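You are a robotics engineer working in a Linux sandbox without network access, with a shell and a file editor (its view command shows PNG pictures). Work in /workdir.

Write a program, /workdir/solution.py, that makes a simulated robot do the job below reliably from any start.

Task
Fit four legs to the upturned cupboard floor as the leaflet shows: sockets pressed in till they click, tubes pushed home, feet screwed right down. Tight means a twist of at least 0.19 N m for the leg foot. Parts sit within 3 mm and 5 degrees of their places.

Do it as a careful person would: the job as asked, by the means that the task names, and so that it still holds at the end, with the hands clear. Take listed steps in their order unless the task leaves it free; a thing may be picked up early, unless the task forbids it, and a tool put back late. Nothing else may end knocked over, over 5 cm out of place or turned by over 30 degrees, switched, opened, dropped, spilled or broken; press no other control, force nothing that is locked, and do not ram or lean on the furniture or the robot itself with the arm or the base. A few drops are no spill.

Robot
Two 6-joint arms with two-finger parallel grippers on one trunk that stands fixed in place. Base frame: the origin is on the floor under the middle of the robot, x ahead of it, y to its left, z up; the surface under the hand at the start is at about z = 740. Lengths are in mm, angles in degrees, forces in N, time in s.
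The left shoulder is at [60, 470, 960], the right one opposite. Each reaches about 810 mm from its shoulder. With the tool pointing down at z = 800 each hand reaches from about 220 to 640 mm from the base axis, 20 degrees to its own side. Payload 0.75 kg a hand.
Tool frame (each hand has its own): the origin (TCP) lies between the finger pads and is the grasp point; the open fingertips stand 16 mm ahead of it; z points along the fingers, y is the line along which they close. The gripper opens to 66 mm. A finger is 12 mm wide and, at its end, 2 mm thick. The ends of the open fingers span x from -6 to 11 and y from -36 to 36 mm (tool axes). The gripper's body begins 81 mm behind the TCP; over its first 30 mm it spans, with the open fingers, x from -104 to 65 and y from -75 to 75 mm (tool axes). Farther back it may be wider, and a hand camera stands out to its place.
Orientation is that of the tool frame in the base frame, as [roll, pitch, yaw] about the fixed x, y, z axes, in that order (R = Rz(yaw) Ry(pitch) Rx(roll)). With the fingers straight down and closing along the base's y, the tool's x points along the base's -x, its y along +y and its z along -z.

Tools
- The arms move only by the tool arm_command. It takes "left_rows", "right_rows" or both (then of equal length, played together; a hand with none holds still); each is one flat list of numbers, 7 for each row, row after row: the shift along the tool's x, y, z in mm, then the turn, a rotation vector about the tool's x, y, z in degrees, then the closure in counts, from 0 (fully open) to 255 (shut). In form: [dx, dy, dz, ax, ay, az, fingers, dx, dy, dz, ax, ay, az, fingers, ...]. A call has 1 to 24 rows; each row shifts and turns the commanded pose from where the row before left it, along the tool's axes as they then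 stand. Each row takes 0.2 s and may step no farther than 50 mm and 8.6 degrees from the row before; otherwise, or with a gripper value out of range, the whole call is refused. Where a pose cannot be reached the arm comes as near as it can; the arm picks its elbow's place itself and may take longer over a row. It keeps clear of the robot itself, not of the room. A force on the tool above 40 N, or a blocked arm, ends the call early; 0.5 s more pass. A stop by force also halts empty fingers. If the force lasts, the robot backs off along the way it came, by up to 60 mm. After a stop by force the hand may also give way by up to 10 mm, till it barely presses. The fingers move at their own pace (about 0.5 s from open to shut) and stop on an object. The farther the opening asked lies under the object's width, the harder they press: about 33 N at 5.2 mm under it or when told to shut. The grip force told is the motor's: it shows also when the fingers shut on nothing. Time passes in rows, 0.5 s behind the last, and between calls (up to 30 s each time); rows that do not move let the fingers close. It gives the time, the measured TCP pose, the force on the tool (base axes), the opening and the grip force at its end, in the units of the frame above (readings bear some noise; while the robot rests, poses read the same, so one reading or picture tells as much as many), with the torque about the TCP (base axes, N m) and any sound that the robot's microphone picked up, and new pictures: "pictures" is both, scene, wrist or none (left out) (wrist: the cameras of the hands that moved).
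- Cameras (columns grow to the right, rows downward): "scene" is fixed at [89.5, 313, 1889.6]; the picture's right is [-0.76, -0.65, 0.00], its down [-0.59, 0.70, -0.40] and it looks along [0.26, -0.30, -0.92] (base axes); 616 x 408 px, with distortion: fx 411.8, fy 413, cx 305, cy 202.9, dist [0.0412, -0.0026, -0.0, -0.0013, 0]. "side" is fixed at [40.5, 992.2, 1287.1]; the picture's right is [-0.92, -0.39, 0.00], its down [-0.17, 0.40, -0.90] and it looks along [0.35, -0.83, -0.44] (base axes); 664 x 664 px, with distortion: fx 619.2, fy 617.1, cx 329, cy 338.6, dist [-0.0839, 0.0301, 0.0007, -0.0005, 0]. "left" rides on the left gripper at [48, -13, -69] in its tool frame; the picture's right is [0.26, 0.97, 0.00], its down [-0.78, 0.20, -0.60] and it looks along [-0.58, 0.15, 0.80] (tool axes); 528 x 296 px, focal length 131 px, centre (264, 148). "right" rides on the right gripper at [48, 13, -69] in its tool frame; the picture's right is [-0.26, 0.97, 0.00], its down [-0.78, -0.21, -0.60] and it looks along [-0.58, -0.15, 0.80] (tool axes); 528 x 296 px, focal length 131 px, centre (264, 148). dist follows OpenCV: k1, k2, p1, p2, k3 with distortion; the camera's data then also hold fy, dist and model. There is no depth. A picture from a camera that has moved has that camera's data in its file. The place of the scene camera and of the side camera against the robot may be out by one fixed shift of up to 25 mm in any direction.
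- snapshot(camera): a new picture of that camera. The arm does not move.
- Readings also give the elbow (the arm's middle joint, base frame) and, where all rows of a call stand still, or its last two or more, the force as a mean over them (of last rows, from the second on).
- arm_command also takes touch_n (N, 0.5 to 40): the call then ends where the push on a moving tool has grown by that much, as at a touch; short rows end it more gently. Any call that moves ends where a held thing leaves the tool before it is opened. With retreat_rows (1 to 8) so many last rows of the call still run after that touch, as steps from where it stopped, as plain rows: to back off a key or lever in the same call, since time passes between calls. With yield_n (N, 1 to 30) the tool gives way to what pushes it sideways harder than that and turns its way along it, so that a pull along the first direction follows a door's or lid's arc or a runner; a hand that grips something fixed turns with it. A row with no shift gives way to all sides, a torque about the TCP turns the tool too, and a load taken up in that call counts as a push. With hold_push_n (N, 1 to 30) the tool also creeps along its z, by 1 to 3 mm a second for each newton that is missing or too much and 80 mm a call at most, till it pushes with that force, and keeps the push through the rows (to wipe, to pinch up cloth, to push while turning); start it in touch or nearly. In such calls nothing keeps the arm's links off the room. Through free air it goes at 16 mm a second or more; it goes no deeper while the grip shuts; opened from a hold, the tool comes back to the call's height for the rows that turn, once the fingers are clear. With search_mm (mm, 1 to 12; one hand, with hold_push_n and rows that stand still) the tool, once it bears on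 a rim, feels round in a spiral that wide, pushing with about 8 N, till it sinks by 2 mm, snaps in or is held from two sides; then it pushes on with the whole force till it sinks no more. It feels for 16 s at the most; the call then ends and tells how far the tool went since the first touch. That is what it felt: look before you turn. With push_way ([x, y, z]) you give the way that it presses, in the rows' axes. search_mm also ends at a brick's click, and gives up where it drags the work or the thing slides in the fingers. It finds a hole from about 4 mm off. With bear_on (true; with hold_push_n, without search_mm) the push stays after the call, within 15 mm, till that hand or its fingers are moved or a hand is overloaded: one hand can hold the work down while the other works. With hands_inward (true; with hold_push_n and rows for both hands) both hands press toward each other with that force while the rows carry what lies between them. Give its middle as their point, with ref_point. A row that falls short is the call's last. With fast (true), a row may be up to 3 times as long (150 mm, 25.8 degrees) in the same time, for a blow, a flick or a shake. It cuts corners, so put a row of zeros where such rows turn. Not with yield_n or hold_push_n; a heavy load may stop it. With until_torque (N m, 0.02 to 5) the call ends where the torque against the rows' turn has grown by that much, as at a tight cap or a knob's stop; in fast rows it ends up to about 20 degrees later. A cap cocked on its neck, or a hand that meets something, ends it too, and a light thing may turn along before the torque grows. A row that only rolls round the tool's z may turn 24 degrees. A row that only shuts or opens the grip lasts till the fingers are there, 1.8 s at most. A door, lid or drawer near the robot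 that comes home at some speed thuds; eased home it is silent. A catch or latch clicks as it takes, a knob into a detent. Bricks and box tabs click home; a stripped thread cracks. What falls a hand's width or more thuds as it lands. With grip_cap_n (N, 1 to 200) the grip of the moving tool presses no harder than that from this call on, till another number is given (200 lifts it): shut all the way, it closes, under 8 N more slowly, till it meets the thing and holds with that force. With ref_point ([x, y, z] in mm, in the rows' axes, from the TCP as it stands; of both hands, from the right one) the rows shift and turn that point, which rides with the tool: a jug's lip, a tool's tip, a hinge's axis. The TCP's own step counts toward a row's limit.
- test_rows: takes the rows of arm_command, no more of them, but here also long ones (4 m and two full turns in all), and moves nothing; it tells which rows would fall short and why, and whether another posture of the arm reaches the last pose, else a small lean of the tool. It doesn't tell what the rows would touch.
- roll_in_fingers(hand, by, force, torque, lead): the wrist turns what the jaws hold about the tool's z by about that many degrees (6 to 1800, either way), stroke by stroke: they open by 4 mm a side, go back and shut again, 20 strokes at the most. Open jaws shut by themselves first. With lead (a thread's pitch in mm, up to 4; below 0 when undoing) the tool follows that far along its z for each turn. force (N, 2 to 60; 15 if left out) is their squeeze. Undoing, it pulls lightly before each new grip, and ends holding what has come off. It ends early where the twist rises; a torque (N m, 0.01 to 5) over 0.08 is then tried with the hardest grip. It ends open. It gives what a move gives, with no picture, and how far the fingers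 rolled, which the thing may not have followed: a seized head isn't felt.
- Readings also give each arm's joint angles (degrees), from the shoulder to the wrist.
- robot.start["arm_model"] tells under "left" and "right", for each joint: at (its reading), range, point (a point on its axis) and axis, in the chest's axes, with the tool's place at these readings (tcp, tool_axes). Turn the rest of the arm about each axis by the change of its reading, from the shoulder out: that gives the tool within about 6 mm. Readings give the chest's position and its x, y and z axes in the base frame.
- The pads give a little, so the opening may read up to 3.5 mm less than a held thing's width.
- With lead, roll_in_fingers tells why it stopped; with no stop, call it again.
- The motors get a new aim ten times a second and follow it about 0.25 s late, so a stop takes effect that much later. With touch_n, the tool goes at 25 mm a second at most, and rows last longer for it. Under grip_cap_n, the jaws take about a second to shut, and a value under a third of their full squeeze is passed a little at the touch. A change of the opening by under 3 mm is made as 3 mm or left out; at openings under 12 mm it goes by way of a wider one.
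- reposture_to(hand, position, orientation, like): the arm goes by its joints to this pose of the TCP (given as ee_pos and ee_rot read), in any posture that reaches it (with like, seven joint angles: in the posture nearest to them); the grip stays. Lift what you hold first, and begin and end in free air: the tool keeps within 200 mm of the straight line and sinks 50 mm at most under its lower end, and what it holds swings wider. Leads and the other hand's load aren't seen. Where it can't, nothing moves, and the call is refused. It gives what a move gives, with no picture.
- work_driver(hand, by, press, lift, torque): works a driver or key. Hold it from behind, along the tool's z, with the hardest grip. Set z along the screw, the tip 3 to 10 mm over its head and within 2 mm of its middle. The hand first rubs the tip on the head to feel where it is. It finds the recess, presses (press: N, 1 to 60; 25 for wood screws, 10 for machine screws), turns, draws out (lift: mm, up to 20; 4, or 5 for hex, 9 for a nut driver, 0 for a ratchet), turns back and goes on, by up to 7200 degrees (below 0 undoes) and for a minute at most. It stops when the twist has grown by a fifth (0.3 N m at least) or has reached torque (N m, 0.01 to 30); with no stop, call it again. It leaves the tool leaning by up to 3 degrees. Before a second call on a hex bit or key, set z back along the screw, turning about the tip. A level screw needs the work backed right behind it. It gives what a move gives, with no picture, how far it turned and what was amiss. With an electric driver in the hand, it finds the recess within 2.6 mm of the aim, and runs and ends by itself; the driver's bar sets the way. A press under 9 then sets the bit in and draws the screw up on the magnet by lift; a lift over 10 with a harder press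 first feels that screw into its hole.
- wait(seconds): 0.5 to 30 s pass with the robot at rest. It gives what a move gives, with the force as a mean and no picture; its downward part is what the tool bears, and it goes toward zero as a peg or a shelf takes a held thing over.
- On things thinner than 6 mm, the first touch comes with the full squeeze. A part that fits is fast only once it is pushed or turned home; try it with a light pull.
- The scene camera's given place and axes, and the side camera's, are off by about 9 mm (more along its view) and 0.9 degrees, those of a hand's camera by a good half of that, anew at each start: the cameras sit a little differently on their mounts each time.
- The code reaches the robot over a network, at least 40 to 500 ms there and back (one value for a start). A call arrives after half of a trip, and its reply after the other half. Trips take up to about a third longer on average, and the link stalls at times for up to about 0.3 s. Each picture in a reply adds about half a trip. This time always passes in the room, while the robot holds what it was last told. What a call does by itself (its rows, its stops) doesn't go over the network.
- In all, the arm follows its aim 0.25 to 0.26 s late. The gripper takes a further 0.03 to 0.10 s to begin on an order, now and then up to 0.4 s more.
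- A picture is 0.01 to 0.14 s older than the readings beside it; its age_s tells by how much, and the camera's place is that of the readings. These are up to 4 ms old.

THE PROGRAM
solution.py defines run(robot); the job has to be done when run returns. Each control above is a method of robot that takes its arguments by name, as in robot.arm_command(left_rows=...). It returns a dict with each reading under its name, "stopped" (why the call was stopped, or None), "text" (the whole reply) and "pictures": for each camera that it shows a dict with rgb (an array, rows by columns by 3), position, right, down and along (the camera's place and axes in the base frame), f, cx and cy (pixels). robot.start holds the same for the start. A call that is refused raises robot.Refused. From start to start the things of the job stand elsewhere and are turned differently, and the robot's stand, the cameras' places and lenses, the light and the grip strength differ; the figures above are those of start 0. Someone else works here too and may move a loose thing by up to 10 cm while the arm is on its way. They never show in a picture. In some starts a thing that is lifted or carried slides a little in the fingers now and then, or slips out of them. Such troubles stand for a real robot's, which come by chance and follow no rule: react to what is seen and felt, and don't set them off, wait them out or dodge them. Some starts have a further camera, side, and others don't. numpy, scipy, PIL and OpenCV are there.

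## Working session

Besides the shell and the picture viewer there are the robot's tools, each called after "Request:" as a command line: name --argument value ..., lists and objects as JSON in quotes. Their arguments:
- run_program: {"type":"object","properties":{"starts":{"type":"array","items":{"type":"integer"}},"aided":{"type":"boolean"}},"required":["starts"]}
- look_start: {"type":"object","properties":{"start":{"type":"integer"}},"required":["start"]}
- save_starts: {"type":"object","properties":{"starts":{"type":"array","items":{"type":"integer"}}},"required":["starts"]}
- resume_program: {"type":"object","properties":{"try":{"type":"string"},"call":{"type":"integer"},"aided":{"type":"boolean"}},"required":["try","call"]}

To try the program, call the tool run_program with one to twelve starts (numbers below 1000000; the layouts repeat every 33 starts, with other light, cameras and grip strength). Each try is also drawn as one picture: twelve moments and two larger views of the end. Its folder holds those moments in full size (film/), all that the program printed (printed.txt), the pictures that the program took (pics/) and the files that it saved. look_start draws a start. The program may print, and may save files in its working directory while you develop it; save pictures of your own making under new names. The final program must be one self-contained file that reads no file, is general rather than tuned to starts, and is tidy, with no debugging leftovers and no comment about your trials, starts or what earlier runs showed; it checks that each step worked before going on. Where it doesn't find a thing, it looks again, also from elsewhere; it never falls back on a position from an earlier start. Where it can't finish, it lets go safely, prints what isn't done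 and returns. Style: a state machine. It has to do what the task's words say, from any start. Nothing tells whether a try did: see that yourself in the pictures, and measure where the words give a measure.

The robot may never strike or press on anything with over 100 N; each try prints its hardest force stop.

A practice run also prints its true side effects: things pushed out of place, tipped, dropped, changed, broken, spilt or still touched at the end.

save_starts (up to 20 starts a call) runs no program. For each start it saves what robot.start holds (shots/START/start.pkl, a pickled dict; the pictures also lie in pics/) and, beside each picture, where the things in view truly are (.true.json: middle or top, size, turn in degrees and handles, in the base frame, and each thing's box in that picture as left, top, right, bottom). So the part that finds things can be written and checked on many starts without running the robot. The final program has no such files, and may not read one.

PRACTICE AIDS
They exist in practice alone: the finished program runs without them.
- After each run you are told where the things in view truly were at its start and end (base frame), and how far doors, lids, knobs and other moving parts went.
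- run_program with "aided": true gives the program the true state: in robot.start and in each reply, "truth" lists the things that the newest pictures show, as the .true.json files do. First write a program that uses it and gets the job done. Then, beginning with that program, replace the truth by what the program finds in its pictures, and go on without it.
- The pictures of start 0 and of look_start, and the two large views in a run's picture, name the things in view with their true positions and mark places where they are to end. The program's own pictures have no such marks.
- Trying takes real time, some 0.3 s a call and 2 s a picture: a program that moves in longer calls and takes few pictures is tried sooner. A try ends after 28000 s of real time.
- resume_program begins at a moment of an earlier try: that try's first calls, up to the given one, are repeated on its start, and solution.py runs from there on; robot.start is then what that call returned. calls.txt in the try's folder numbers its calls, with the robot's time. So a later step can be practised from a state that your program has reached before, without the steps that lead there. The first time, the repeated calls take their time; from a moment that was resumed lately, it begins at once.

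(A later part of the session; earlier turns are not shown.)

Request:
run_program --starts '[24,25,31,11,13,27,9,23]' --aided true

```text
start 24: the program ran to its end; ended at 2468 s after 1364 calls; force stops 8, the hardest at 42 N; side effects: none; picture: runs/045_start24/film.png
truly, at the start (base frame, mm): leg tube middle [287.0, -255.0, 800.0], turned -4.0 degrees; leg tube middle [449.0, -285.0, 800.0], turned 168.0 degrees; leg tube middle [513.0, -330.0, 800.0], turned -90.0 degrees; leg tube middle [625.0, -454.0, 800.0], turned 175.0 degrees; leg socket middle [337.0, 245.0, 763.0], turned -90.0 degrees; leg foot middle [453.0, 384.0, 760.0], turned 162.0 degrees; leg socket middle [425.0, 245.0, 763.0], turned -90.0 degrees; leg foot middle [547.0, 356.0, 760.0], turned -168.0 degrees; leg socket middle [513.0, 245.0, 763.0], turned -90.0 degrees; leg foot middle [387.0, -525.0, 760.0], turned -14.0 degrees; leg socket middle [739.0, 209.0, 760.0], turned -56.0 degrees; leg foot middle [495.0, -462.0, 760.0], turned -31.0 degrees; cupboard floor panel middle [460.0, -41.0, 758.0], turned -90.0 degrees; leaflet middle [769.0, -123.0, 873.0], turned -80.0 degrees
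truly, at the end (base frame, mm): leg tube middle [363.0, -172.0, 823.0], turned 53.0 degrees; leg tube middle [369.0, 117.0, 823.0], turned -45.0 degrees; leg tube middle [533.0, -176.0, 823.0], turned 92.0 degrees; leg tube middle [539.0, 115.0, 823.0], turned -158.0 degrees; leg socket middle [369.0, 118.0, 765.0], turned -107.0 degrees; leg foot middle [369.0, 117.0, 878.0], turned -179.0 degrees; leg socket middle [364.0, -172.0, 765.0], turned 121.0 degrees; leg foot middle [539.0, 115.0, 878.0], turned 132.0 degrees; leg socket middle [539.0, 114.0, 765.0], turned 163.0 degrees; leg foot middle [363.0, -172.0, 878.0], turned 97.0 degrees; leg socket middle [534.0, -176.0, 765.0], turned -42.0 degrees; leg foot middle [533.0, -176.0, 878.0], turned -68.0 degrees
no plan socket 180
no plan foot 180
toppled at 240 tube(558,-596,757.0 t90 y121) foot(530,-539,766.0 t79 y-9) 0
flipped
end t2467 calls 1364 legs [3, 3, 3, 3]

start 25: the program ran to its end; ended at 1994 s after 1014 calls; force stops 0; side effects: leg tube3 is still touched; picture: runs/045_start25/film.png
truly, at the start (base frame, mm): leg tube middle [287.0, -280.0, 800.0], turned -90.0 degrees; leg tube middle [375.0, -280.0, 800.0], turned -90.0 degrees; leg tube middle [463.0, -280.0, 800.0], turned -90.0 degrees; leg tube middle [591.0, -104.0, 800.0], turned 64.0 degrees; leg socket middle [287.0, 295.0, 763.0], turned -90.0 degrees; leg foot middle [429.0, 484.0, 760.0], turned -8.0 degrees; leg socket middle [375.0, 295.0, 763.0], turned -90.0 degrees; leg foot middle [318.0, 417.0, 760.0], turned 131.0 degrees; leg socket middle [464.0, 395.0, 760.0], turned 151.0 degrees; leg foot middle [538.0, -385.0, 760.0], turned 2.0 degrees; leg socket middle [641.0, 332.0, 760.0],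 turned 6.0 degrees; leg foot middle [376.0, -407.0, 760.0], turned -132.0 degrees; cupboard floor panel middle [410.0, 9.0, 758.0], turned -90.0 degrees
truly, at the end (base frame, mm): leg tube middle [497.0, -124.0, 823.0], turned 1.0 degrees; leg tube middle [326.0, -125.0, 823.0], turned -75.0 degrees; leg tube middle [352.0, 57.0, 948.0], turned -68.0 degrees; leg tube middle [324.0, 165.0, 823.0], turned 87.0 degrees; leg socket middle [325.0, 165.0, 765.0], turned -104.0 degrees; leg foot middle [530.0, 526.0, 766.0], turned -112.0 degrees; leg socket middle [495.0, 166.0, 766.0], turned 172.0 degrees; leg foot middle [318.0, 417.0, 760.0], turned 131.0 degrees; leg socket middle [496.0, -124.0, 765.0], turned 15.0 degrees; leg foot middle [538.0, -385.0, 760.0], turned 2.0 degrees; leg socket middle [326.0, -125.0, 766.0], turned -55.0 degrees; leg foot middle [376.0, -407.0, 760.0], turned -132.0 degrees; cupboard floor panel middle [410.0, 9.0, 758.0], turned -90.0 degrees
toppled at 268 tube(521,-511,757.0 t90 y-50) foot(530,526,766.0 t79 y-112) sock(543,410,760.0 t180 y147) 0
t1062 #522 PICK: the fingers did not close on the socket as they should
t1383 #688 PICK: stopped in row 6 (right hand): the held thing left the tool; the commanded pose is now the
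t1927 #965 FIT: the tube does not go into its seat
t1936 #971 SET_DOWN: no posture for setting the tube down
t1944 #977 SET_DOWN: no posture for setting the tube down
t1952 #983 SET_DOWN: no posture for setting the tube down
t1960 #989 SET_DOWN: no posture for setting the tube down
t1968 #995 SET_DOWN: no posture for setting the tube down
t1976 #1001 SET_DOWN: no posture for setting the tube down
t1984 #1007 SET_DOWN: no posture for setting the tube down
t1992 #1013 SET_DOWN: no posture for setting the tube down
end t1992 calls 1014 legs [2, 2, 1, 2]

start 31: the program ran to its end; ended at 2861 s after 1430 calls; force stops 8, the hardest at 42 N; side effects: none; picture: runs/045_start31/film.png
truly, at the start (base frame, mm): leg tube middle [294.0, -177.0, 800.0], turned -13.0 degrees; leg tube middle [425.0, -280.0, 800.0], turned -90.0 degrees; leg tube middle [513.0, -280.0, 800.0], turned -90.0 degrees; leg tube middle [560.0, -366.0, 800.0], turned 69.0 degrees; leg socket middle [337.0, 295.0, 763.0], turned -90.0 degrees; leg foot middle [417.0, 437.0, 760.0], turned 129.0 degrees; leg socket middle [425.0, 295.0, 763.0], turned -90.0 degrees; leg foot middle [524.0, 466.0, 760.0], turned -5.0 degrees; leg socket middle [513.0, 295.0, 763.0], turned -90.0 degrees; leg foot middle [325.0, -385.0, 760.0], turned 100.0 degrees; leg socket middle [722.0, 324.0, 760.0], turned 41.0 degrees; leg foot middle [470.0, -374.0, 760.0], turned -90.0 degrees; cupboard floor panel middle [460.0, 9.0, 758.0], turned -90.0 degrees
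truly, at the end (base frame, mm): leg tube middle [371.0, 154.0, 823.0], turned 52.0 degrees; leg tube middle [541.0, 159.0, 823.0], turned 88.0 degrees; leg tube middle [548.0, -131.0, 823.0], turned 55.0 degrees; leg tube middle [379.0, -135.0, 823.0], turned 161.0 degrees; leg socket middle [372.0, 154.0, 765.0], turned -107.0 degrees; leg foot middle [541.0, 159.0, 878.0], turned 54.0 degrees; leg socket middle [549.0, -131.0, 765.0], turned -142.0 degrees; leg foot middle [371.0, 154.0, 878.0], turned 5.0 degrees; leg socket middle [542.0, 159.0, 765.0], turned 146.0 degrees; leg foot middle [379.0, -135.0, 878.0], turned -158.0 degrees; leg socket middle [379.0, -136.0, 765.0], turned -14.0 degrees; leg foot middle [548.0, -131.0, 878.0], turned 156.0 degrees
no plan foot 180
toppled at 244 tube(457,-404,757.0 t90 y-33) sock(578,560,760.0 t180 y31) foot(546,-472,766.0 t79 y110) 0
flipped
end t2860 calls 1430 legs [3, 3, 3, 3]

start 11: the program ran to its end; ended at 2578 s after 1349 calls; force stops 11, the hardest at 44 N; side effects: none; picture: runs/045_start11/film.png
truly, at the start (base frame, mm): leg tube middle [287.0, -306.0, 800.0], turned 121.0 degrees; leg tube middle [451.0, -328.0, 800.0], turned 120.0 degrees; leg tube middle [489.0, -234.0, 800.0], turned 92.0 degrees; leg tube middle [666.0, -313.0, 800.0], turned -75.0 degrees; leg socket middle [337.0, 295.0, 763.0], turned -90.0 degrees; leg foot middle [367.0, 481.0, 760.0], turned -90.0 degrees; leg socket middle [425.0, 295.0, 763.0], turned -90.0 degrees; leg foot middle [567.0, 470.0, 760.0], turned -21.0 degrees; leg socket middle [528.0, 379.0, 760.0], turned -92.0 degrees; leg foot middle [576.0, -405.0, 760.0], turned 100.0 degrees; leg socket middle [657.0, 300.0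, 761.0], turned 59.0 degrees; leg foot middle [481.0, -447.0, 760.0], turned 58.0 degrees; cupboard floor panel middle [460.0, 9.0, 758.0], turned -90.0 degrees
truly, at the end (base frame, mm): leg tube middle [366.0, -125.0, 823.0], turned 27.0 degrees; leg tube middle [376.0, 165.0, 823.0], turned 121.0 degrees; leg tube middle [536.0, -130.0, 823.0], turned -106.0 degrees; leg tube middle [545.0, 160.0, 823.0], turned -44.0 degrees; leg socket middle [376.0, 165.0, 765.0], turned -125.0 degrees; leg foot middle [376.0, 165.0, 878.0], turned -98.0 degrees; leg socket middle [367.0, -125.0, 765.0], turned -141.0 degrees; leg foot middle [545.0, 160.0, 878.0], turned -87.0 degrees; leg socket middle [546.0, 160.0, 765.0], turned 144.0 degrees; leg foot middle [536.0, -130.0, 878.0], turned -41.0 degrees; leg socket middle [537.0, -130.0, 765.0], turned 142.0 degrees; leg foot middle [366.0, -125.0, 878.0], turned -28.0 degrees
no plan socket 111
no plan socket 180
no plan foot 180
toppled at 186 tube(452,-408,757.0 t90 y146) foot(546,-520,765.0 t79 y128) 0
end t2578 calls 1349 legs [3, 3, 3, 3]

start 13: the program ran to its end; ended at 895 s after 410 calls; force stops 0; side effects: none; picture: runs/045_start13/film.png
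truly, at the start (base frame, mm): leg tube middle [283.0, -228.0, 800.0], turned 2.0 degrees; leg tube middle [425.0, -230.0, 800.0], turned -90.0 degrees; leg tube middle [513.0, -230.0, 800.0], turned -90.0 degrees; leg tube middle [638.0, -108.0, 800.0], turned -168.0 degrees; leg socket middle [317.0, 458.0, 760.0], turned 92.0 degrees; leg foot middle [455.0, 571.0, 760.0], turned 130.0 degrees; leg socket middle [425.0, 345.0, 763.0], turned -90.0 degrees; leg foot middle [765.0, 308.0, 760.0], turned 155.0 degrees; leg socket middle [513.0, 345.0, 763.0], turned -90.0 degrees; leg foot middle [443.0, -405.0, 760.0], turned 106.0 degrees; leg socket middle [540.0, 467.0, 760.0], turned -135.0 degrees; leg foot middle [553.0, -317.0, 760.0], turned 66.0 degrees; cupboard floor panel middle [460.0, 59.0, 758.0], turned -90.0 degrees
truly, at the end (base frame, mm): leg tube middle [283.0, -228.0, 800.0], turned 2.0 degrees; leg tube middle [556.0, -437.0, 757.0], turned -39.0 degrees; leg tube middle [513.0, -230.0, 800.0], turned -90.0 degrees; leg tube middle [638.0, -108.0, 800.0], turned -168.0 degrees; leg socket middle [317.0, 458.0, 760.0], turned 92.0 degrees; leg foot middle [531.0, 298.0, 766.0], turned -75.0 degrees; leg socket middle [425.0, 345.0, 763.0], turned -90.0 degrees; leg foot middle [765.0, 308.0, 760.0], turned 155.0 degrees; leg socket middle [560.0, 589.0, 766.0], turned 89.0 degrees; leg foot middle [443.0, -405.0, 760.0], turned 106.0 degrees; leg socket middle [540.0, 467.0, 760.0], turned -135.0 degrees; leg foot middle [553.0, -317.0, 760.0], turned 66.0 degrees; touch-up paint tin middle [425.0, 1040.0, 770.0], turned -90.0 degrees; lamp box middle [535.0, 1040.0, 770.0], turned -87.0 degrees; red tape gun middle [479.0, 1164.0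, 769.0], turned 2.0 degrees
toppled at 249 tube(556,-437,757.0 t90 y-39) foot(531,298,766.0 t79 y-75) sock(560,589,766.0 t111 y89) 0
t624 #288 SLIDE: a foot is in the panel's way
t656 #300 SLIDE: a foot is in the panel's way
t680 #312 SLIDE: a foot is in the panel's way
t706 #324 SLIDE: a foot is in the panel's way
t731 #336 SLIDE: a foot is in the panel's way
t757 #348 SLIDE: a foot is in the panel's way
t783 #360 SLIDE: a foot is in the panel's way
t809 #372 SLIDE: a foot is in the panel's way
t836 #384 SLIDE: a foot is in the panel's way
t863 #396 SLIDE: a foot is in the panel's way
t892 #409 SLIDE: a foot is in the panel's way
end t892 calls 410 legs [0, 0, 0, 0]

start 27: the program ran to its end; ended at 3017 s after 1566 calls; force stops 8, the hardest at 42 N; side effects: none; picture: runs/045_start27/film.png
truly, at the start (base frame, mm): leg tube middle [294.0, -164.0, 800.0], turned -104.0 degrees; leg tube middle [469.0, -390.0, 800.0], turned 174.0 degrees; leg tube middle [555.0, -328.0, 800.0], turned 38.0 degrees; leg tube middle [674.0, -302.0, 800.0], turned 51.0 degrees; leg socket middle [337.0, 345.0, 763.0], turned -90.0 degrees; leg foot middle [657.0, 477.0, 760.0], turned -78.0 degrees; leg socket middle [425.0, 345.0, 763.0], turned -90.0 degrees; leg foot middle [529.0, 508.0, 760.0], turned 11.0 degrees; leg socket middle [513.0, 345.0, 763.0], turned -90.0 degrees; leg foot middle [649.0, -115.0, 760.0], turned 112.0 degrees; leg socket middle [752.0, 314.0, 760.0], turned -151.0 degrees; leg foot middle [421.0, -316.0, 760.0], turned -30.0 degrees; cupboard floor panel middle [460.0, 59.0, 758.0], turned -90.0 degrees
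truly, at the end (base frame, mm): leg tube middle [368.0, -74.0, 823.0], turned -42.0 degrees; leg tube middle [370.0, 215.0, 823.0], turned 24.0 degrees; leg tube middle [538.0, -76.0, 823.0], turned -134.0 degrees; leg tube middle [540.0, 214.0, 823.0], turned 71.0 degrees; leg socket middle [371.0, 216.0, 765.0], turned -106.0 degrees; leg foot middle [370.0, 215.0, 878.0], turned -99.0 degrees; leg socket middle [368.0, -74.0, 765.0], turned 42.0 degrees; leg foot middle [540.0, 214.0, 878.0], turned -60.0 degrees; leg socket middle [541.0, 214.0, 765.0], turned 149.0 degrees; leg foot middle [368.0, -74.0, 878.0], turned 157.0 degrees; leg socket middle [538.0, -76.0, 765.0], turned -168.0 degrees; leg foot middle [538.0, -76.0, 878.0], turned -133.0 degrees
no plan foot 180
toppled at 235  0
flipped
end t3016 calls 1566 legs [3, 3, 3, 3]

start 9: the program ran to its end; ended at 3410 s after 1705 calls; force stops 8, the hardest at 44 N; side effects: none; picture: runs/045_start9/film.png
truly, at the start (base frame, mm): leg tube middle [343.0, -243.0, 800.0], turned 2.0 degrees; leg tube middle [475.0, -280.0, 800.0], turned -90.0 degrees; leg tube middle [574.0, -326.0, 800.0], turned 120.0 degrees; leg tube middle [758.0, -352.0, 800.0], turned 82.0 degrees; leg socket middle [388.0, 356.0, 760.0], turned -126.0 degrees; leg foot middle [391.0, 468.0, 760.0], turned -100.0 degrees; leg socket middle [511.0, 345.0, 761.0], turned -99.0 degrees; leg foot middle [549.0, 479.0, 760.0], turned 153.0 degrees; leg socket middle [607.0, 349.0, 760.0], turned 132.0 degrees; leg foot middle [398.0, -454.0, 760.0], turned 80.0 degrees; leg socket middle [721.0, 309.0, 760.0], turned 45.0 degrees; leg foot middle [618.0, -427.0, 760.0], turned 31.0 degrees; cupboard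 floor panel middle [510.0, 9.0, 758.0], turned -90.0 degrees
truly, at the end (base frame, mm): leg tube middle [426.0, -130.0, 823.0], turned 50.0 degrees; leg tube middle [418.0, 159.0, 823.0], turned 125.0 degrees; leg tube middle [596.0, -126.0, 823.0], turned -81.0 degrees; leg tube middle [588.0, 164.0, 823.0], turned 64.0 degrees; leg socket middle [419.0, 159.0, 765.0], turned -146.0 degrees; leg foot middle [418.0, 159.0, 878.0], turned -104.0 degrees; leg socket middle [597.0, -126.0, 765.0], turned 114.0 degrees; leg foot middle [588.0, 164.0, 878.0], turned 63.0 degrees; leg socket middle [589.0, 164.0, 765.0], turned 57.0 degrees; leg foot middle [426.0, -130.0, 878.0], turned -177.0 degrees; leg socket middle [427.0, -130.0, 765.0], turned 13.0 degrees; leg foot middle [596.0, -126.0, 878.0], turned -142.0 degrees
no plan foot 180
toppled at 245 tube(551,-528,757.0 t90 y-140) sock(525,387,760.0 t180 y-10) foot(548,501,766.0 t79 y47) 0
flipped
t630 #297 SLIDE: the fingers did not get down behind the panel
t674 #321 SLIDE: the fingers did not get down behind the panel
t792 #378 SLIDE: the panel does not slide
t830 #401 SLIDE: the fingers did not get down behind the panel
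t940 #457 SLIDE: the fingers did not get down behind the panel
t1351 #663 PICK: the fingers did not close on the socket as they should
end t3409 calls 1705 legs [3, 3, 3, 3]

start 23: the program ran to its end; ended at 1999 s after 1176 calls; force stops 0; side effects: leg tube3 on the floor; picture: runs/045_start23/film.png
truly, at the start (base frame, mm): leg tube middle [292.0, -10.0, 800.0], turned -110.0 degrees; leg tube middle [372.0, -284.0, 800.0], turned 142.0 degrees; leg tube middle [525.0, -333.0, 800.0], turned -139.0 degrees; leg tube middle [593.0, -368.0, 800.0], turned -140.0 degrees; leg socket middle [337.0, 345.0, 763.0], turned -90.0 degrees; leg foot middle [403.0, 533.0, 760.0], turned -39.0 degrees; leg socket middle [425.0, 345.0, 763.0], turned -90.0 degrees; leg foot middle [572.0, 491.0, 760.0], turned 73.0 degrees; leg socket middle [513.0, 345.0, 763.0], turned -90.0 degrees; leg foot middle [506.0, -441.0, 760.0], turned -161.0 degrees; leg socket middle [659.0, 355.0, 761.0], turned 138.0 degrees; leg foot middle [735.0, -234.0, 760.0], turned -30.0 degrees; cupboard floor panel middle [460.0, 59.0, 758.0], turned -90.0 degrees
truly, at the end (base frame, mm): leg tube middle [290.0, 213.0, 823.0], turned -101.0 degrees; leg tube middle [288.0, -76.0, 823.0], turned 178.0 degrees; leg tube middle [624.0, -712.0, 19.0], turned 164.0 degrees; leg tube middle [458.0, -77.0, 823.0], turned -15.0 degrees; leg socket middle [289.0, 213.0, 766.0], turned -106.0 degrees; leg foot middle [403.0, 533.0, 760.0], turned -39.0 degrees; leg socket middle [459.0, 212.0, 766.0], turned 151.0 degrees; leg foot middle [572.0, 491.0, 760.0], turned 73.0 degrees; leg socket middle [458.0, -78.0, 766.0], turned -179.0 degrees; leg foot middle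 [551.0, -453.0, 766.0], turned -36.0 degrees; leg socket middle [288.0, -77.0, 766.0], turned 158.0 degrees; leg foot middle [735.0, -234.0, 760.0], turned -30.0 degrees
no plan socket 111
no plan socket 180
toppled at 206 tube(481,-364,757.0 t90 y149) foot(551,-453,766.0 t79 y-36) 0
t1190 #658 SET_DOWN: stopped in row 10 (right hand): the held thing left the tool; the commanded pose is now th
t1266 #708 CHOOSE: no loose tube is in sight
t1349 #761 CHOOSE: no loose tube is in sight
t1433 #815 CHOOSE: no loose tube is in sight
t1510 #864 CHOOSE: no loose tube is in sight
t1590 #916 CHOOSE: no loose tube is in sight
t1677 #971 CHOOSE: no loose tube is in sight
t1752 #1019 CHOOSE: no loose tube is in sight
t1836 #1072 CHOOSE: no loose tube is in sight
t1919 #1126 CHOOSE: no loose tube is in sight
t1995 #1175 CHOOSE: no loose tube is in sight
end t1995 calls 1176 legs [2, 2, 1, 2]
```

```bash
cd /workdir; ls; wc -l src/*.py; cat build.sh
```

```text
aj.py
an1.py
an2.py
an3.py
build.sh
cal0.pkl
cal24.pkl
calfits.pkl
cls.pkl
cls.py
d1.py
d10.py
d2.py
d3.py
d4.py
d5.py
d6.py
d7.py
d8.py
d9.py
e1.py
e10.py
e11.py
e12.py
e13.py
e14.py
e15.py
e16.py
e17.py
e18.py
e19.py
e2.py
e20.py
e3.py
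e4.py
e5.py
e6.py
e7.py
e8.py
e9.py
ed.py
ex1.py
ex2.py
ex_core.py
far.py
feat.pkl
feat.py
fs.py
geo.py
kin.py
lay.py
leaf.py
lib.py
lib_old.py
lint.py
maps.pkl
mont.py
pics
pm.py
runs
rv.py
s2.py
s3.py
s4.py
s5.py
seg.py
shots
show.py
sim.out
sim.py
solution.py
src
src_bak_ctx
src_bak_ctx2
src_bak_ctx3
st1.py
start0
t1.py
t10.py
t11.py
t12.py
t13.py
t14.py
t15.py
t16.py
t17.py
t18.py
t19.py
t2.py
t20.py
t21.py
t22.py
t23.py
t24.py
t25.py
t26.py
t3.py
t30.py
t31.py
t32.py
t33.py
t34.py
t35.py
t36.py
t4.py
t40.py
t41.py
t42.py
t43.py
t44.py
t45.py
t46.py
t47.py
t5.py
t6.py
t7.py
t8.py
t9.py
tb.py
thr.py
tr.py
v
ws24.pkl
   129 src/a_geometry.py
    59 src/b_kinematics.py
   306 src/c_view.py
   234 src/d_parts.py
    77 src/e_calibration.py
   282 src/f_survey.py
   278 src/g_arm.py
   440 src/h_planning.py
   453 src/i_skills.py
   244 src/j_job.py
   102 src/z_debug.py
  2604 total
#!/bin/bash
# build.sh lib  -> lib.py (all modules) ; build.sh dev FILE -> solution.py with hooks ; build.sh final
cd /workdir
cat src/[a-y]_*.py > lib.py
if [ "$1" = dev ]; then cat lib.py src/z_debug.py $2 > solution.py; fi
if [ "$1" = final ]; then cp lib.py solution.py; fi
```

```bash
cd /workdir; cat src/h_planning.py
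```

```text
# ---------------------------------------------------------------------------------------------
# Planning routes, grasps and places
# ---------------------------------------------------------------------------------------------

HAND_BLOCKS = [((-40, -76, -110), (30, 76, -64)), ((30, -38, -100), (66, 38, -64)), ((-122, -35, -145), (-40, 35, -85))]
LONGEST_SPAN = 598.0

# How low the shoulder joint goes with ease, and at the utmost to fetch a far part.
EASY_DIP, UTMOST_DIP = 68.5, 69.5

# Where along its axis a part is gripped from above, from the side and from below.
GRIP_AT = {"socket": (19.0, 15.0, -5.0), "tube": (45.0, 35.0, -47.0), "foot": (15.5, 15.5, -8.0)}
PITCHES = (0, 15, 30, 38, 45, 50, 55, 62, 70, 80, 90, 100, 120, 125, 140, 150,
           -15, -30, -45, -55, -70, -90, -120, -130, -150)
SPINS = np.arange(0, 360, 15)

# A part that is far off or lies on its side is gripped this much nearer to the fingertips.
SHALLOW = 6.0

# The tilts at which a part can be set down, and for each the pitches of the grasps that then right it further.
TILTS = {"socket": (0, 30, 111, 180), "tube": (0, 90), "foot": (0, 88, 180)}
RIGHTING = {30: (30, 45, -30), 88: (45, 55, -45), 90: (45, 55, -45, -55), 111: (80, -70), 180: (140, -130)}

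# How far above its fitted place a part is when it first meets its seat, and how far it then slips in.
ENTRY = {"socket": 13.0, "tube": 23.0, "foot": 26.0}
FREE_WAY = {"socket": 5.0, "tube": 23.0, "foot": 14.0}

# A push that passes the panel's centre of weight turns it by its length times the miss over this area.
CENTRE_OF_WEIGHT, TURNING_AREA = np.array([0.0, -18.0, 0.0]), 45000.0
PUSH_OPENING, PUSH_DEPTH = 3.0, 10.0
PUSH_LEANS, PUSH_ROLLS = range(0, 43, 6), (0, 25, -25, 60, -60, 100, -100, 150, -150)


@functools.lru_cache(maxsize=None)
def hand_shape(opening):
    """Points on the hand in the tool's frame, each with the distance that it has to keep."""
    points = []
    for side in (-1, 1):
        tip, root = finger_corners(opening, side).reshape(2, 4, 3)
        for share in (0, 0.08, 0.18, 0.3, 0.45, 0.6, 0.8, 1):
            ring = tip + (root - tip) * share
            points += [(*point, 6 * share) for point in [*ring, *(ring[:2] + ring[2:]) / 2]]
    for low, high in HAND_BLOCKS:
        axes = [np.linspace(a, b, int((b - a) / 24) + 2) for a, b in zip(low, high)]
        points += [(*point, 8) for point in itertools.product(*axes)]
    points += [(0, 0, -z, 58) for z in (140, 170, 200, 230)]
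    return np.array(points)


def grip_height(kind, pitch):
    return GRIP_AT[kind][(abs(pitch) > 55) + (abs(pitch) > 90)]


def grip_width(kind, height):
    return 2 * max(radius for radius, low, high in SHAPES[kind] if low <= height <= high)


def reach(arm, tool, dip=EASY_DIP):
    """The joint angles for a tool pose, or None if the arm does not reach it with ease."""
    if np.linalg.norm(tool[:3, 3] - tool[:3, 2] * WRIST_TO_TCP - arm.calibration.shoulder) > LONGEST_SPAN:
        return None
    q = arm.calibration.joints(tool)
    easy = -60 < q[1] < dip and q[2] < 160 and abs(q[3]) < 100 and 14 < q[4] < 120 and abs(q[5]) < 168
    return q if easy else None


def strain(q):
    """A cost for postures with a low shoulder, a stretched elbow, a straight wrist or a far rolled hand."""
    return (3 * max(0, q[1] - EASY_DIP) + max(0, 50 - q[2]) / 6 + max(0, 35 - q[4]) / 6
            + abs(q[3]) / 30 + abs(q[5]) / 60)


def within_reach(arm, tool):
    """The joint angles for the tool pose, drawn towards the shoulder as far as needed."""
    inward = unit((arm.shoulder - tool[:3, 3]) * (1, 1, 0))
    for distance in range(0, 300, 10):
        q = reach(arm, shifted(tool, inward * distance))
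        if q is not None:
            return q
    return arm.calibration.joints(tool)


def upright_if_nearly(part):
    return standing(part.kind, *part.centre) if part.tilt < 8 else part


def backed_off(tool, distance):
    return shifted(tool, -distance * tool[:3, 2])


def bearing(arm, point):
    return np.degrees(np.arctan2(*(point - arm.calibration.shoulder)[1::-1]))


def distance_from(arm, point):
    return np.linalg.norm((point - arm.calibration.shoulder)[..., :2], axis=-1)


def at_mouth(world, hole, kind):
    """A part as it first meets its seat."""
    return standing(kind, *world.hole(hole, FITTED_Z[kind] + ENTRY[kind]))


def camera_side(arm, tool):
    return unit(tool[:3, :2] @ arm.calibration.given_mount[:2, 3] * (1, 1, 0))


def step_aside(arm, tool, kind):
    """How far a part is held from its seat while the camera looks; only a socket would hide it."""
    return -40.0 * (kind == "socket") * camera_side(arm, tool)


def tools_for(held, target):
    """The tool poses, all round its axis, in which the held part is the target."""
    tools = [target.frame @ pose(rot_z(spin)) @ inverse(held.frame) for spin in SPINS]
    return [tool for tool in tools if angle_between(tool[:3, 2], -UP) < 64]


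@dataclass
class Grasp:
    """A tool pose at a part, with the width to be gripped and the opening for the approach."""
    arm: Arm
    part: Part
    tool: np.ndarray
    pitch: float
    width: float
    opening: float
    cost: float

    @property
    def held(self):
        return self.part.moved(inverse(self.tool))


@dataclass
class Push:
    """A tool pose at the panel's edge, the way to push it, and the slope of the fingers' side there."""
    arm: Arm
    tool: np.ndarray
    way: np.ndarray
    slope: float
    cost: float

    @property
    def start(self):
        return shifted(self.tool, -9 * unit(self.way))

    @property
    def end(self):
        return shifted(self.tool, self.way + 3 * unit(self.way))


def against_edge(rotation, edge, ahead):
    """The pose in which the fingers reach below a point of an edge and touch it, and their side's slope."""
    fingers = [finger_corners(PUSH_OPENING, side).reshape(2, 4, 3) for side in (-1, 1)]
    tips, roots = np.concatenate(fingers, 1) @ rotation.T
    sides = unit(roots - tips)
    touching = tips + sides * ((tips[:, 2].min() + PUSH_DEPTH - tips[:, 2]) / sides[:, 2])[:, None]
    first = np.argmax(touching @ ahead)
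    return pose(rotation, edge - touching[first]), np.degrees(np.arctan2(sides[first] @ ahead, sides[first, 2]))


class Planner:
    """Finds postures and routes that keep the hand and its load clear of everything known."""

    def __init__(self, world):
        self.world = world

    def room(self, tools, opening, held=None, but=None):
        """For each tool pose, how far the hand and its load are from touching something."""
        shape = hand_shape(int(round(opening)))
        if held:
            body = np.vstack([np.linspace(*np.split(solid[::2], 2), 5).reshape(-1, 3) for solid in held.solids()])
            shape = np.vstack([shape, np.c_[body, np.full(len(body), 2.0)]])
        tools = np.array(tools)
        points = shape[:, :3] @ tools[:, :3, :3].transpose(0, 2, 1) + tools[:, None, :3, 3]
        gaps = np.minimum(points[..., 2] - TABLE_Z, 90.0)
        for thing in self.world.blocks() + self.world.parts(but):
            corners = np.vstack(thing.solids())
            near = np.all((points > corners.min(0) - 90) & (points < corners.max(0) + 90), axis=-1)
            gaps[near] = np.minimum(gaps[near], thing.distance(points[near]))
        return np.min(gaps - shape[:, 3], axis=1)

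    def route(self, arm, goal):
        """Postures that lead to the goal: straight, or by way of places as little higher as needed."""
        ends = [arm.tool, arm.calibration.tool(goal)]
        end_rooms = self.room(ends, arm.opening, arm.held)

        def margins(postures):
            """The least room on the way beyond what is wanted, which grows away from the ends, and the least room."""
            tools = []
            for a, b in zip([arm.q, *postures], postures):
                tools += map(arm.calibration.tool, np.linspace(a, b, 2 + int(np.abs(b - a) @ (8, 8, 6, 3, 3, 2) / 22)))
            rooms = self.room(tools, arm.opening, arm.held)
            aways = np.linalg.norm(np.array(tools)[:, None, :2, 3] - np.array(ends)[:, :2, 3], axis=-1)
            return np.min(rooms - np.minimum(20.0, np.min(end_rooms - 2.0 + 0.4 * aways, axis=1))), rooms.min()

        best = (*margins([goal]), [goal])
        for lift, inward in itertools.product((0, 30, 60, 100, 140, 180, 230), (0, 90)):
            if best[0] >= 0:
                break
            height = max(end[2, 3] for end in ends) + lift
            ways = [within_reach(arm, shifted(end, UP * (height - end[2, 3]))) for end in ends]
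            if inward:
                middle = arm.calibration.tool(np.mean(ways, 0))
                ways.insert(1, within_reach(arm, shifted(middle, -inward * heading(bearing(arm, middle[:3, 3])))))
            if all(reach(arm, arm.calibration.tool(q)) is not None for q in ways):
                best = max(best, (*margins([*ways, goal]), [*ways, goal]), key=lambda option: option[0])
        if best[1] < min(end_rooms[0], 0.0) - 5.0:
            raise Trouble(f"no free way for the {arm.side} hand")
        return best[2]

    def easiest(self, arm, options, opening, held=None, but=None, extras=None, dip=EASY_DIP):
        """Of some options, each a list of tool poses, the index and cost of the best; None if none will do."""
        postures = [[reach(arm, tool, dip) for tool in tools] for tools in options]
        possible = [k for k, qs in enumerate(postures) if all(q is not None for q in qs)]
        if not possible:
            return None
        rooms = self.room([tool for k in possible for tool in options[k]], opening, held, but)
        rooms = rooms.reshape(len(possible), -1).min(1)
        costs = [(max(map(strain, postures[k])) + max(0, 10 - room) / 2 + self.ill_luck(options[k][0])
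                  + (extras[k] if extras else 0), k) for k, room in zip(possible, rooms) if room > 0.5]
        return min(costs)[::-1] if costs else None

    def ill_luck(self, tool):
        """A cost for tool poses like those at which something went wrong."""
        return 3.0 * sum(np.linalg.norm((tool - mishap)[:3, 3]) < 70 and angle_between(tool[:3, 0], mishap[:3, 0]) < 25
                         for mishap in self.world.mishaps)

    def failures_at(self, part):
        return sum(np.linalg.norm(mishap[:3, 3] - part.centre) < 70 for mishap in self.world.mishaps)

    def grasp(self, arm, part, pitch):
        """The best grasp in which the tool is pitched so much against the part's axis, or None."""
        height = grip_height(part.kind, pitch)
        width = grip_width(part.kind, height)
        tools = [part.frame @ pose(tool_down(spin, pitch), UP * height) for spin in SPINS]
        short = SHALLOW if abs(pitch) > 45 or part.tilt > 60 else 0.0
        tools = [backed_off(tool, short) for tool in tools if angle_between(tool[:3, 2], -UP) < 64]
        options = [[tool, backed_off(tool, 25), backed_off(tool, 55), shifted(tool, UP * 35)] for tool in tools]
        for opening in sorted({min(FULL_OPENING, width + extra) for extra in (20, 12)}, reverse=True):
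            best = self.easiest(arm, options, opening, but=part, dip=UTMOST_DIP if short else EASY_DIP)
            if best:
                tool = tools[best[0]]
                cost = best[1] + min(abs(pitch), 180 - abs(pitch)) / 12 + angle_between(tool[:3, 2], -UP) / 20
                return Grasp(arm, part, tool, pitch, width, opening, cost)
        return None

    def placing(self, arm, held, target, opening, but=None, gap=2.0):
        """The best tool pose in which the held part is the target, or at most a gap above it; or None."""
        tools = tools_for(held, target)
        options = [[shifted(tool, UP * gap), shifted(tool, UP * 28), backed_off(tool, 28)] for tool in tools]
        best = self.easiest(arm, options, opening, but=but)
        return tools[best[0]] if best else None

    def fitting(self, arm, held, hole, opening):
        """The best tool pose at a seat, with the camera towards the corner and room to step aside, or None."""
        tools = tools_for(held, at_mouth(self.world, hole, held.kind))
        rooms = self.room([shifted(tool, UP * 16 + step_aside(arm, tool, held.kind)) for tool in tools], opening, held)
        tools = [tool for tool, room in zip(tools, rooms) if room > 9]
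        corner = self.world.corner_way(hole)
        extras = [max(0, angle_between(camera_side(arm, tool), corner) - 15) / 12 for tool in tools]
        best = self.easiest(arm, [[tool, shifted(tool, UP * 24)] for tool in tools], opening, extras=extras)
        return tools[best[0]] if best else None

    def pushing(self, arm, goal):
        """The best push with the shut fingers on an edge that moves the panel towards the goal, or None."""
        panel = self.world.panel
        wanted = transform(inverse(panel), goal[:3, 3])
        axis = int(abs(wanted[1]) > abs(wanted[0]))
        ahead = np.eye(3)[axis] * np.sign(wanted[axis])
        across, distance = np.cross(UP, ahead), abs(wanted[axis])
        slant = np.clip(wanted @ across / distance, -0.25, 0.25)
        block = footprint(panel)
        depth = abs((block.low if wanted[axis] > 0 else block.high)[axis] - CENTRE_OF_WEIGHT[axis])
        steer = np.clip(np.radians(yaw_of(panel) - yaw_of(goal)) * TURNING_AREA / distance, -60, 60)
        way, outward = panel[:3, :3] @ (ahead + across * slant), -panel[:3, :3] @ ahead
        for miss in range(0, 141, 20):
            pushes = []
            for aside, lean, roll in itertools.product({miss, -miss}, PUSH_LEANS, PUSH_ROLLS):
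                edge = transform(panel, CENTRE_OF_WEIGHT - ahead * depth + across * (steer + aside - slant * depth))
                edge[2] = LIP_Z if ahead[1] > 0 else BOARD_Z
                for azimuth in (bearing(arm, edge), np.degrees(np.arctan2(outward[1], outward[0]))):
                    tool, slope = against_edge(tool_down(azimuth, lean) @ rot_z(roll), edge, -outward)
                    length = min(distance, np.radians(4) * TURNING_AREA / max(miss, 1))
                    push = Push(arm, tool, way * length, slope, miss / 8 + lean / 15)
                    if reach(arm, push.end) is not None:
                        pushes.append(push)
            best = self.easiest(arm, [[push.start, shifted(push.start, UP * 35)] for push in pushes], PUSH_OPENING,
                                extras=[push.cost for push in pushes])
            if best:
                return replace(pushes[best[0]], cost=best[1])
        return None

    def free_spots(self, part, on_panel, keep_clear):
        """Level places with room for a part to stand, and how much room each has; a foot may stand on a rack."""
        world = self.world
        spots = level_grid(pose(), (200, 700), (-700, 700), 20.0).reshape(-1, 3)
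        on_board = board_of(world.panel).lies_under(spots, -25) & on_panel
        spots[:, 2] = np.where(on_board, BOARD_Z, TABLE_Z)
        room = np.where(on_board, np.inf, board_of(world.panel).distance(spots + UP * 10))
        for rack in world.racks:
            room = np.minimum(room, rack.distance(spots + UP * 10))
        for rack in world.racks if part.kind == "foot" else ():
            spots = np.vstack([spots, transform(rack.frame, [(x, 0, 0) for x in range(-120, 121, 20)])])
        room = np.minimum(np.r_[room, np.full(len(spots) - len(room), 40.0)], world.inside_table(spots) - 15.0)
        for thing in [lip_of(world.panel), ROBOT_DECK, *world.leaflets, *world.parts(but=part), *keep_clear]:
            room = np.minimum(room, thing.distance(spots + UP * 10))
        for index in range(len(HOLES)):
            room = np.minimum(room, np.linalg.norm(spots - world.hole(index), axis=1))
        return spots[room > 38], room[room > 38]

    def grasps(self, part, arms, pitches=PITCHES):
        return [grasp for arm in arms for pitch in pitches if (grasp := self.grasp(arm, part, pitch))]

    def places_for(self, grasp, spots, rooms, taker, lean, tilt):
        """Some spots, each with its cost, that both the grasping arm and a taker with a lean can reach."""
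        own_lean = abs(abs(grasp.pitch) - tilt)
        spans = [distance_from(arm, spots) - WRIST_TO_TCP * np.sin(np.radians(angle))
                 for arm, angle in ((grasp.arm, own_lean), (taker, lean))]
        far, near = np.max(spans, 0), np.min(spans, 0)
        costs = (grasp.cost + np.linalg.norm(spots - grasp.part.centre, axis=1) / 150 + np.maximum(0, 90 - rooms) / 12
                 + np.maximum(0, far - 520) / 15 + np.maximum(0, 330 - near) / 20)
        chosen = []
        for k in np.argsort(costs):
            new = all(np.linalg.norm(spots[k] - spot) > (70 if tilt else 25) for _, spot in chosen)
            if far[k] < 574 and own_lean < 60 and new:
                chosen.append((costs[k], spots[k]))
            if len(chosen) == 8:
                break
        return chosen

    def staging(self, grasps, takers, lean=0, tilt=0, on_panel=True, keep_clear=()):
        """One of the grasps, and a place to set its part down where a taker gets it with so much lean."""
        if not grasps:
            return None
        part = grasps[0].part
        spots, rooms = self.free_spots(part, on_panel, keep_clear)
        options = [(cost, grasp, taker, spot) for grasp in grasps for taker in takers
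                   for cost, spot in self.places_for(grasp, spots, rooms, taker, lean, tilt)]
        pitches = RIGHTING.get(tilt, (lean,))
        for _, grasp, taker, spot in sorted(options, key=lambda option: option[0]):
            for turn in (180, 135, -135, 90, -90, 0) if tilt else (0,):
                target = resting(part.kind, tilt, bearing(grasp.arm, spot) + turn, spot)
                if (self.placing(grasp.arm, grasp.held, target, grasp.opening, but=part) is not None
                        and self.without(part).grasps(target, [taker], pitches)):
                    return grasp, target
        return None

    def least_tilted(self, grasps, takers, most=180, **where):
        """The staging that leaves the part least tilted, or None."""
        tilts = [tilt for tilt in TILTS[grasps[0].part.kind] if tilt <= most] if grasps else ()
        return next(filter(None, (self.staging(grasps, takers, tilt=tilt, **where) for tilt in tilts)), None)

    def bringing(self, parts, workers, arms):
        """A grasp and a place that bring one of the parts nearer to being fitted by a worker."""
        options = [self.grasps(part, arms) for part in parts]
        for grasps in options:
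            if plan := self.staging(grasps, workers):
                return plan
        for grasps in options:
            reachers = {grasp.arm for grasp in grasps}
            leans = () if reachers & set(workers) else (30, 45)
            for lean in leans:
                if plan := self.staging(grasps, workers, lean):
                    return plan
            if all(grasp.pitch for grasp in grasps) and (plan := self.staging(grasps, arms)):
                return plan
        for part, grasps in zip(parts, options):
            if part.tilt and (plan := self.least_tilted(grasps, arms, most=part.tilt + 20)):
                return plan
        for part in parts:
            if plan := self.making_room(part.centre, arms, but=part):
                return plan
        return None

    def making_room(self, place, arms, but=None):
        """A grasp and a spot that take away the loose part that is nearest to a place, or None."""
        around = Box(pose(None, place), (-100, -100, -100), (100, 100, 100))
        for part in sorted(self.without(but).world.loose, key=lambda p: np.linalg.norm(p.centre - place)):
            if around.lies_under(part.centre, 25) and (plan := self.clearing(part, arms, keep_clear=[around])):
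                return plan
        return None

    def clearing(self, part, arms, **where):
        """A grasp and a place that take a part out of the way."""
        return self.least_tilted(self.grasps(upright_if_nearly(part), arms), arms, **where)

    def without(self, part):
        others = self.world.parts(but=part)
        return Planner(replace(self.world, loose=[other for other in self.world.loose if other in others]))


# How far from a shoulder each kind of part is fitted, and how far its hole may overhang the table.
WORK_RADIUS = {"socket": 580.0, "tube": 572.0, "foot": 566.0}
OVERHANG = {"socket": 8.0, "tube": 18.0, "foot": 8.0}


def workable(world, panel, hole, kind, arm, margin=0.0):
    """Whether an arm can fit a part of this kind at a hole, with the panel in this pose."""
    place = transform(panel, (*HOLES[hole], 0.0))
    return (220 < distance_from(arm, place) < WORK_RADIUS[kind] - margin
            and world.inside_table(place) + TABLE_TRIM > margin - OVERHANG[kind])


def footprint(panel):
    """The block that the panel with its lip takes up on the table."""
    return Box(panel, lip_of(panel).low, board_of(panel).high)


def merit(world, panel, tasks, arms, margin):
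    """Counts the tasks that can be done on a panel in this pose: the next kind foremost, handovers least."""
    total = 0
    for kind in KINDS:
        holes = [hole for k, hole in tasks if k == kind]
        if holes:
            able = np.array([[workable(world, panel, hole, kind, arm, margin) for arm in arms] for hole in holes])
            parts = [part for part in world.loose if part.kind == kind]
            near = [sum(distance_from(arm, part.centre) < 730 for part in parts) for arm in arms]
            doable = able.any(1).sum()
            total += (110 if kind == tasks[0][0] else 10) * doable + min(doable, np.minimum(able.sum(0), near).sum())
    return total


def best_panel_pose(world, home, tasks, arms):
    """The place between the racks at which the panel serves the tasks (kind, hole) best."""
    deck = [(ROBOT_DECK.high[0] + 28, y, TABLE_Z) for y in range(-300, 301, 50)]
    rim = np.vstack([deck] + [np.linspace(*rack.solids()[0][[k, k + 4]], 12) for rack in world.racks for k in (0, 2)])
    options = [(-np.inf, world.panel)]
    for x, y in itertools.product(np.arange(-175, 60, 5), np.arange(-35, 36, 5)):
        place = transform(home, (x, y, 0))
        way = np.abs(place - world.panel[:3, 3])
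        turn = np.clip(yaw_of(home) - yaw_of(world.panel), -way.max() / 20, way.max() / 20)
        panel = pose(rot_z(turn) @ world.panel[:3, :3], place)
        if way.max() > 7 and world.inside_table(place) > 12 and footprint(panel).distance(rim).min() > 10:
            score = merit(world, panel, tasks, arms, 5.0) + 0.015 * merit(world, panel, tasks, arms, 13.0)
            options.append((score - 0.02 * way[0] - 0.04 * (way[1] + abs(y)), panel))
    return max(options, key=lambda option: option[0])[1]
```

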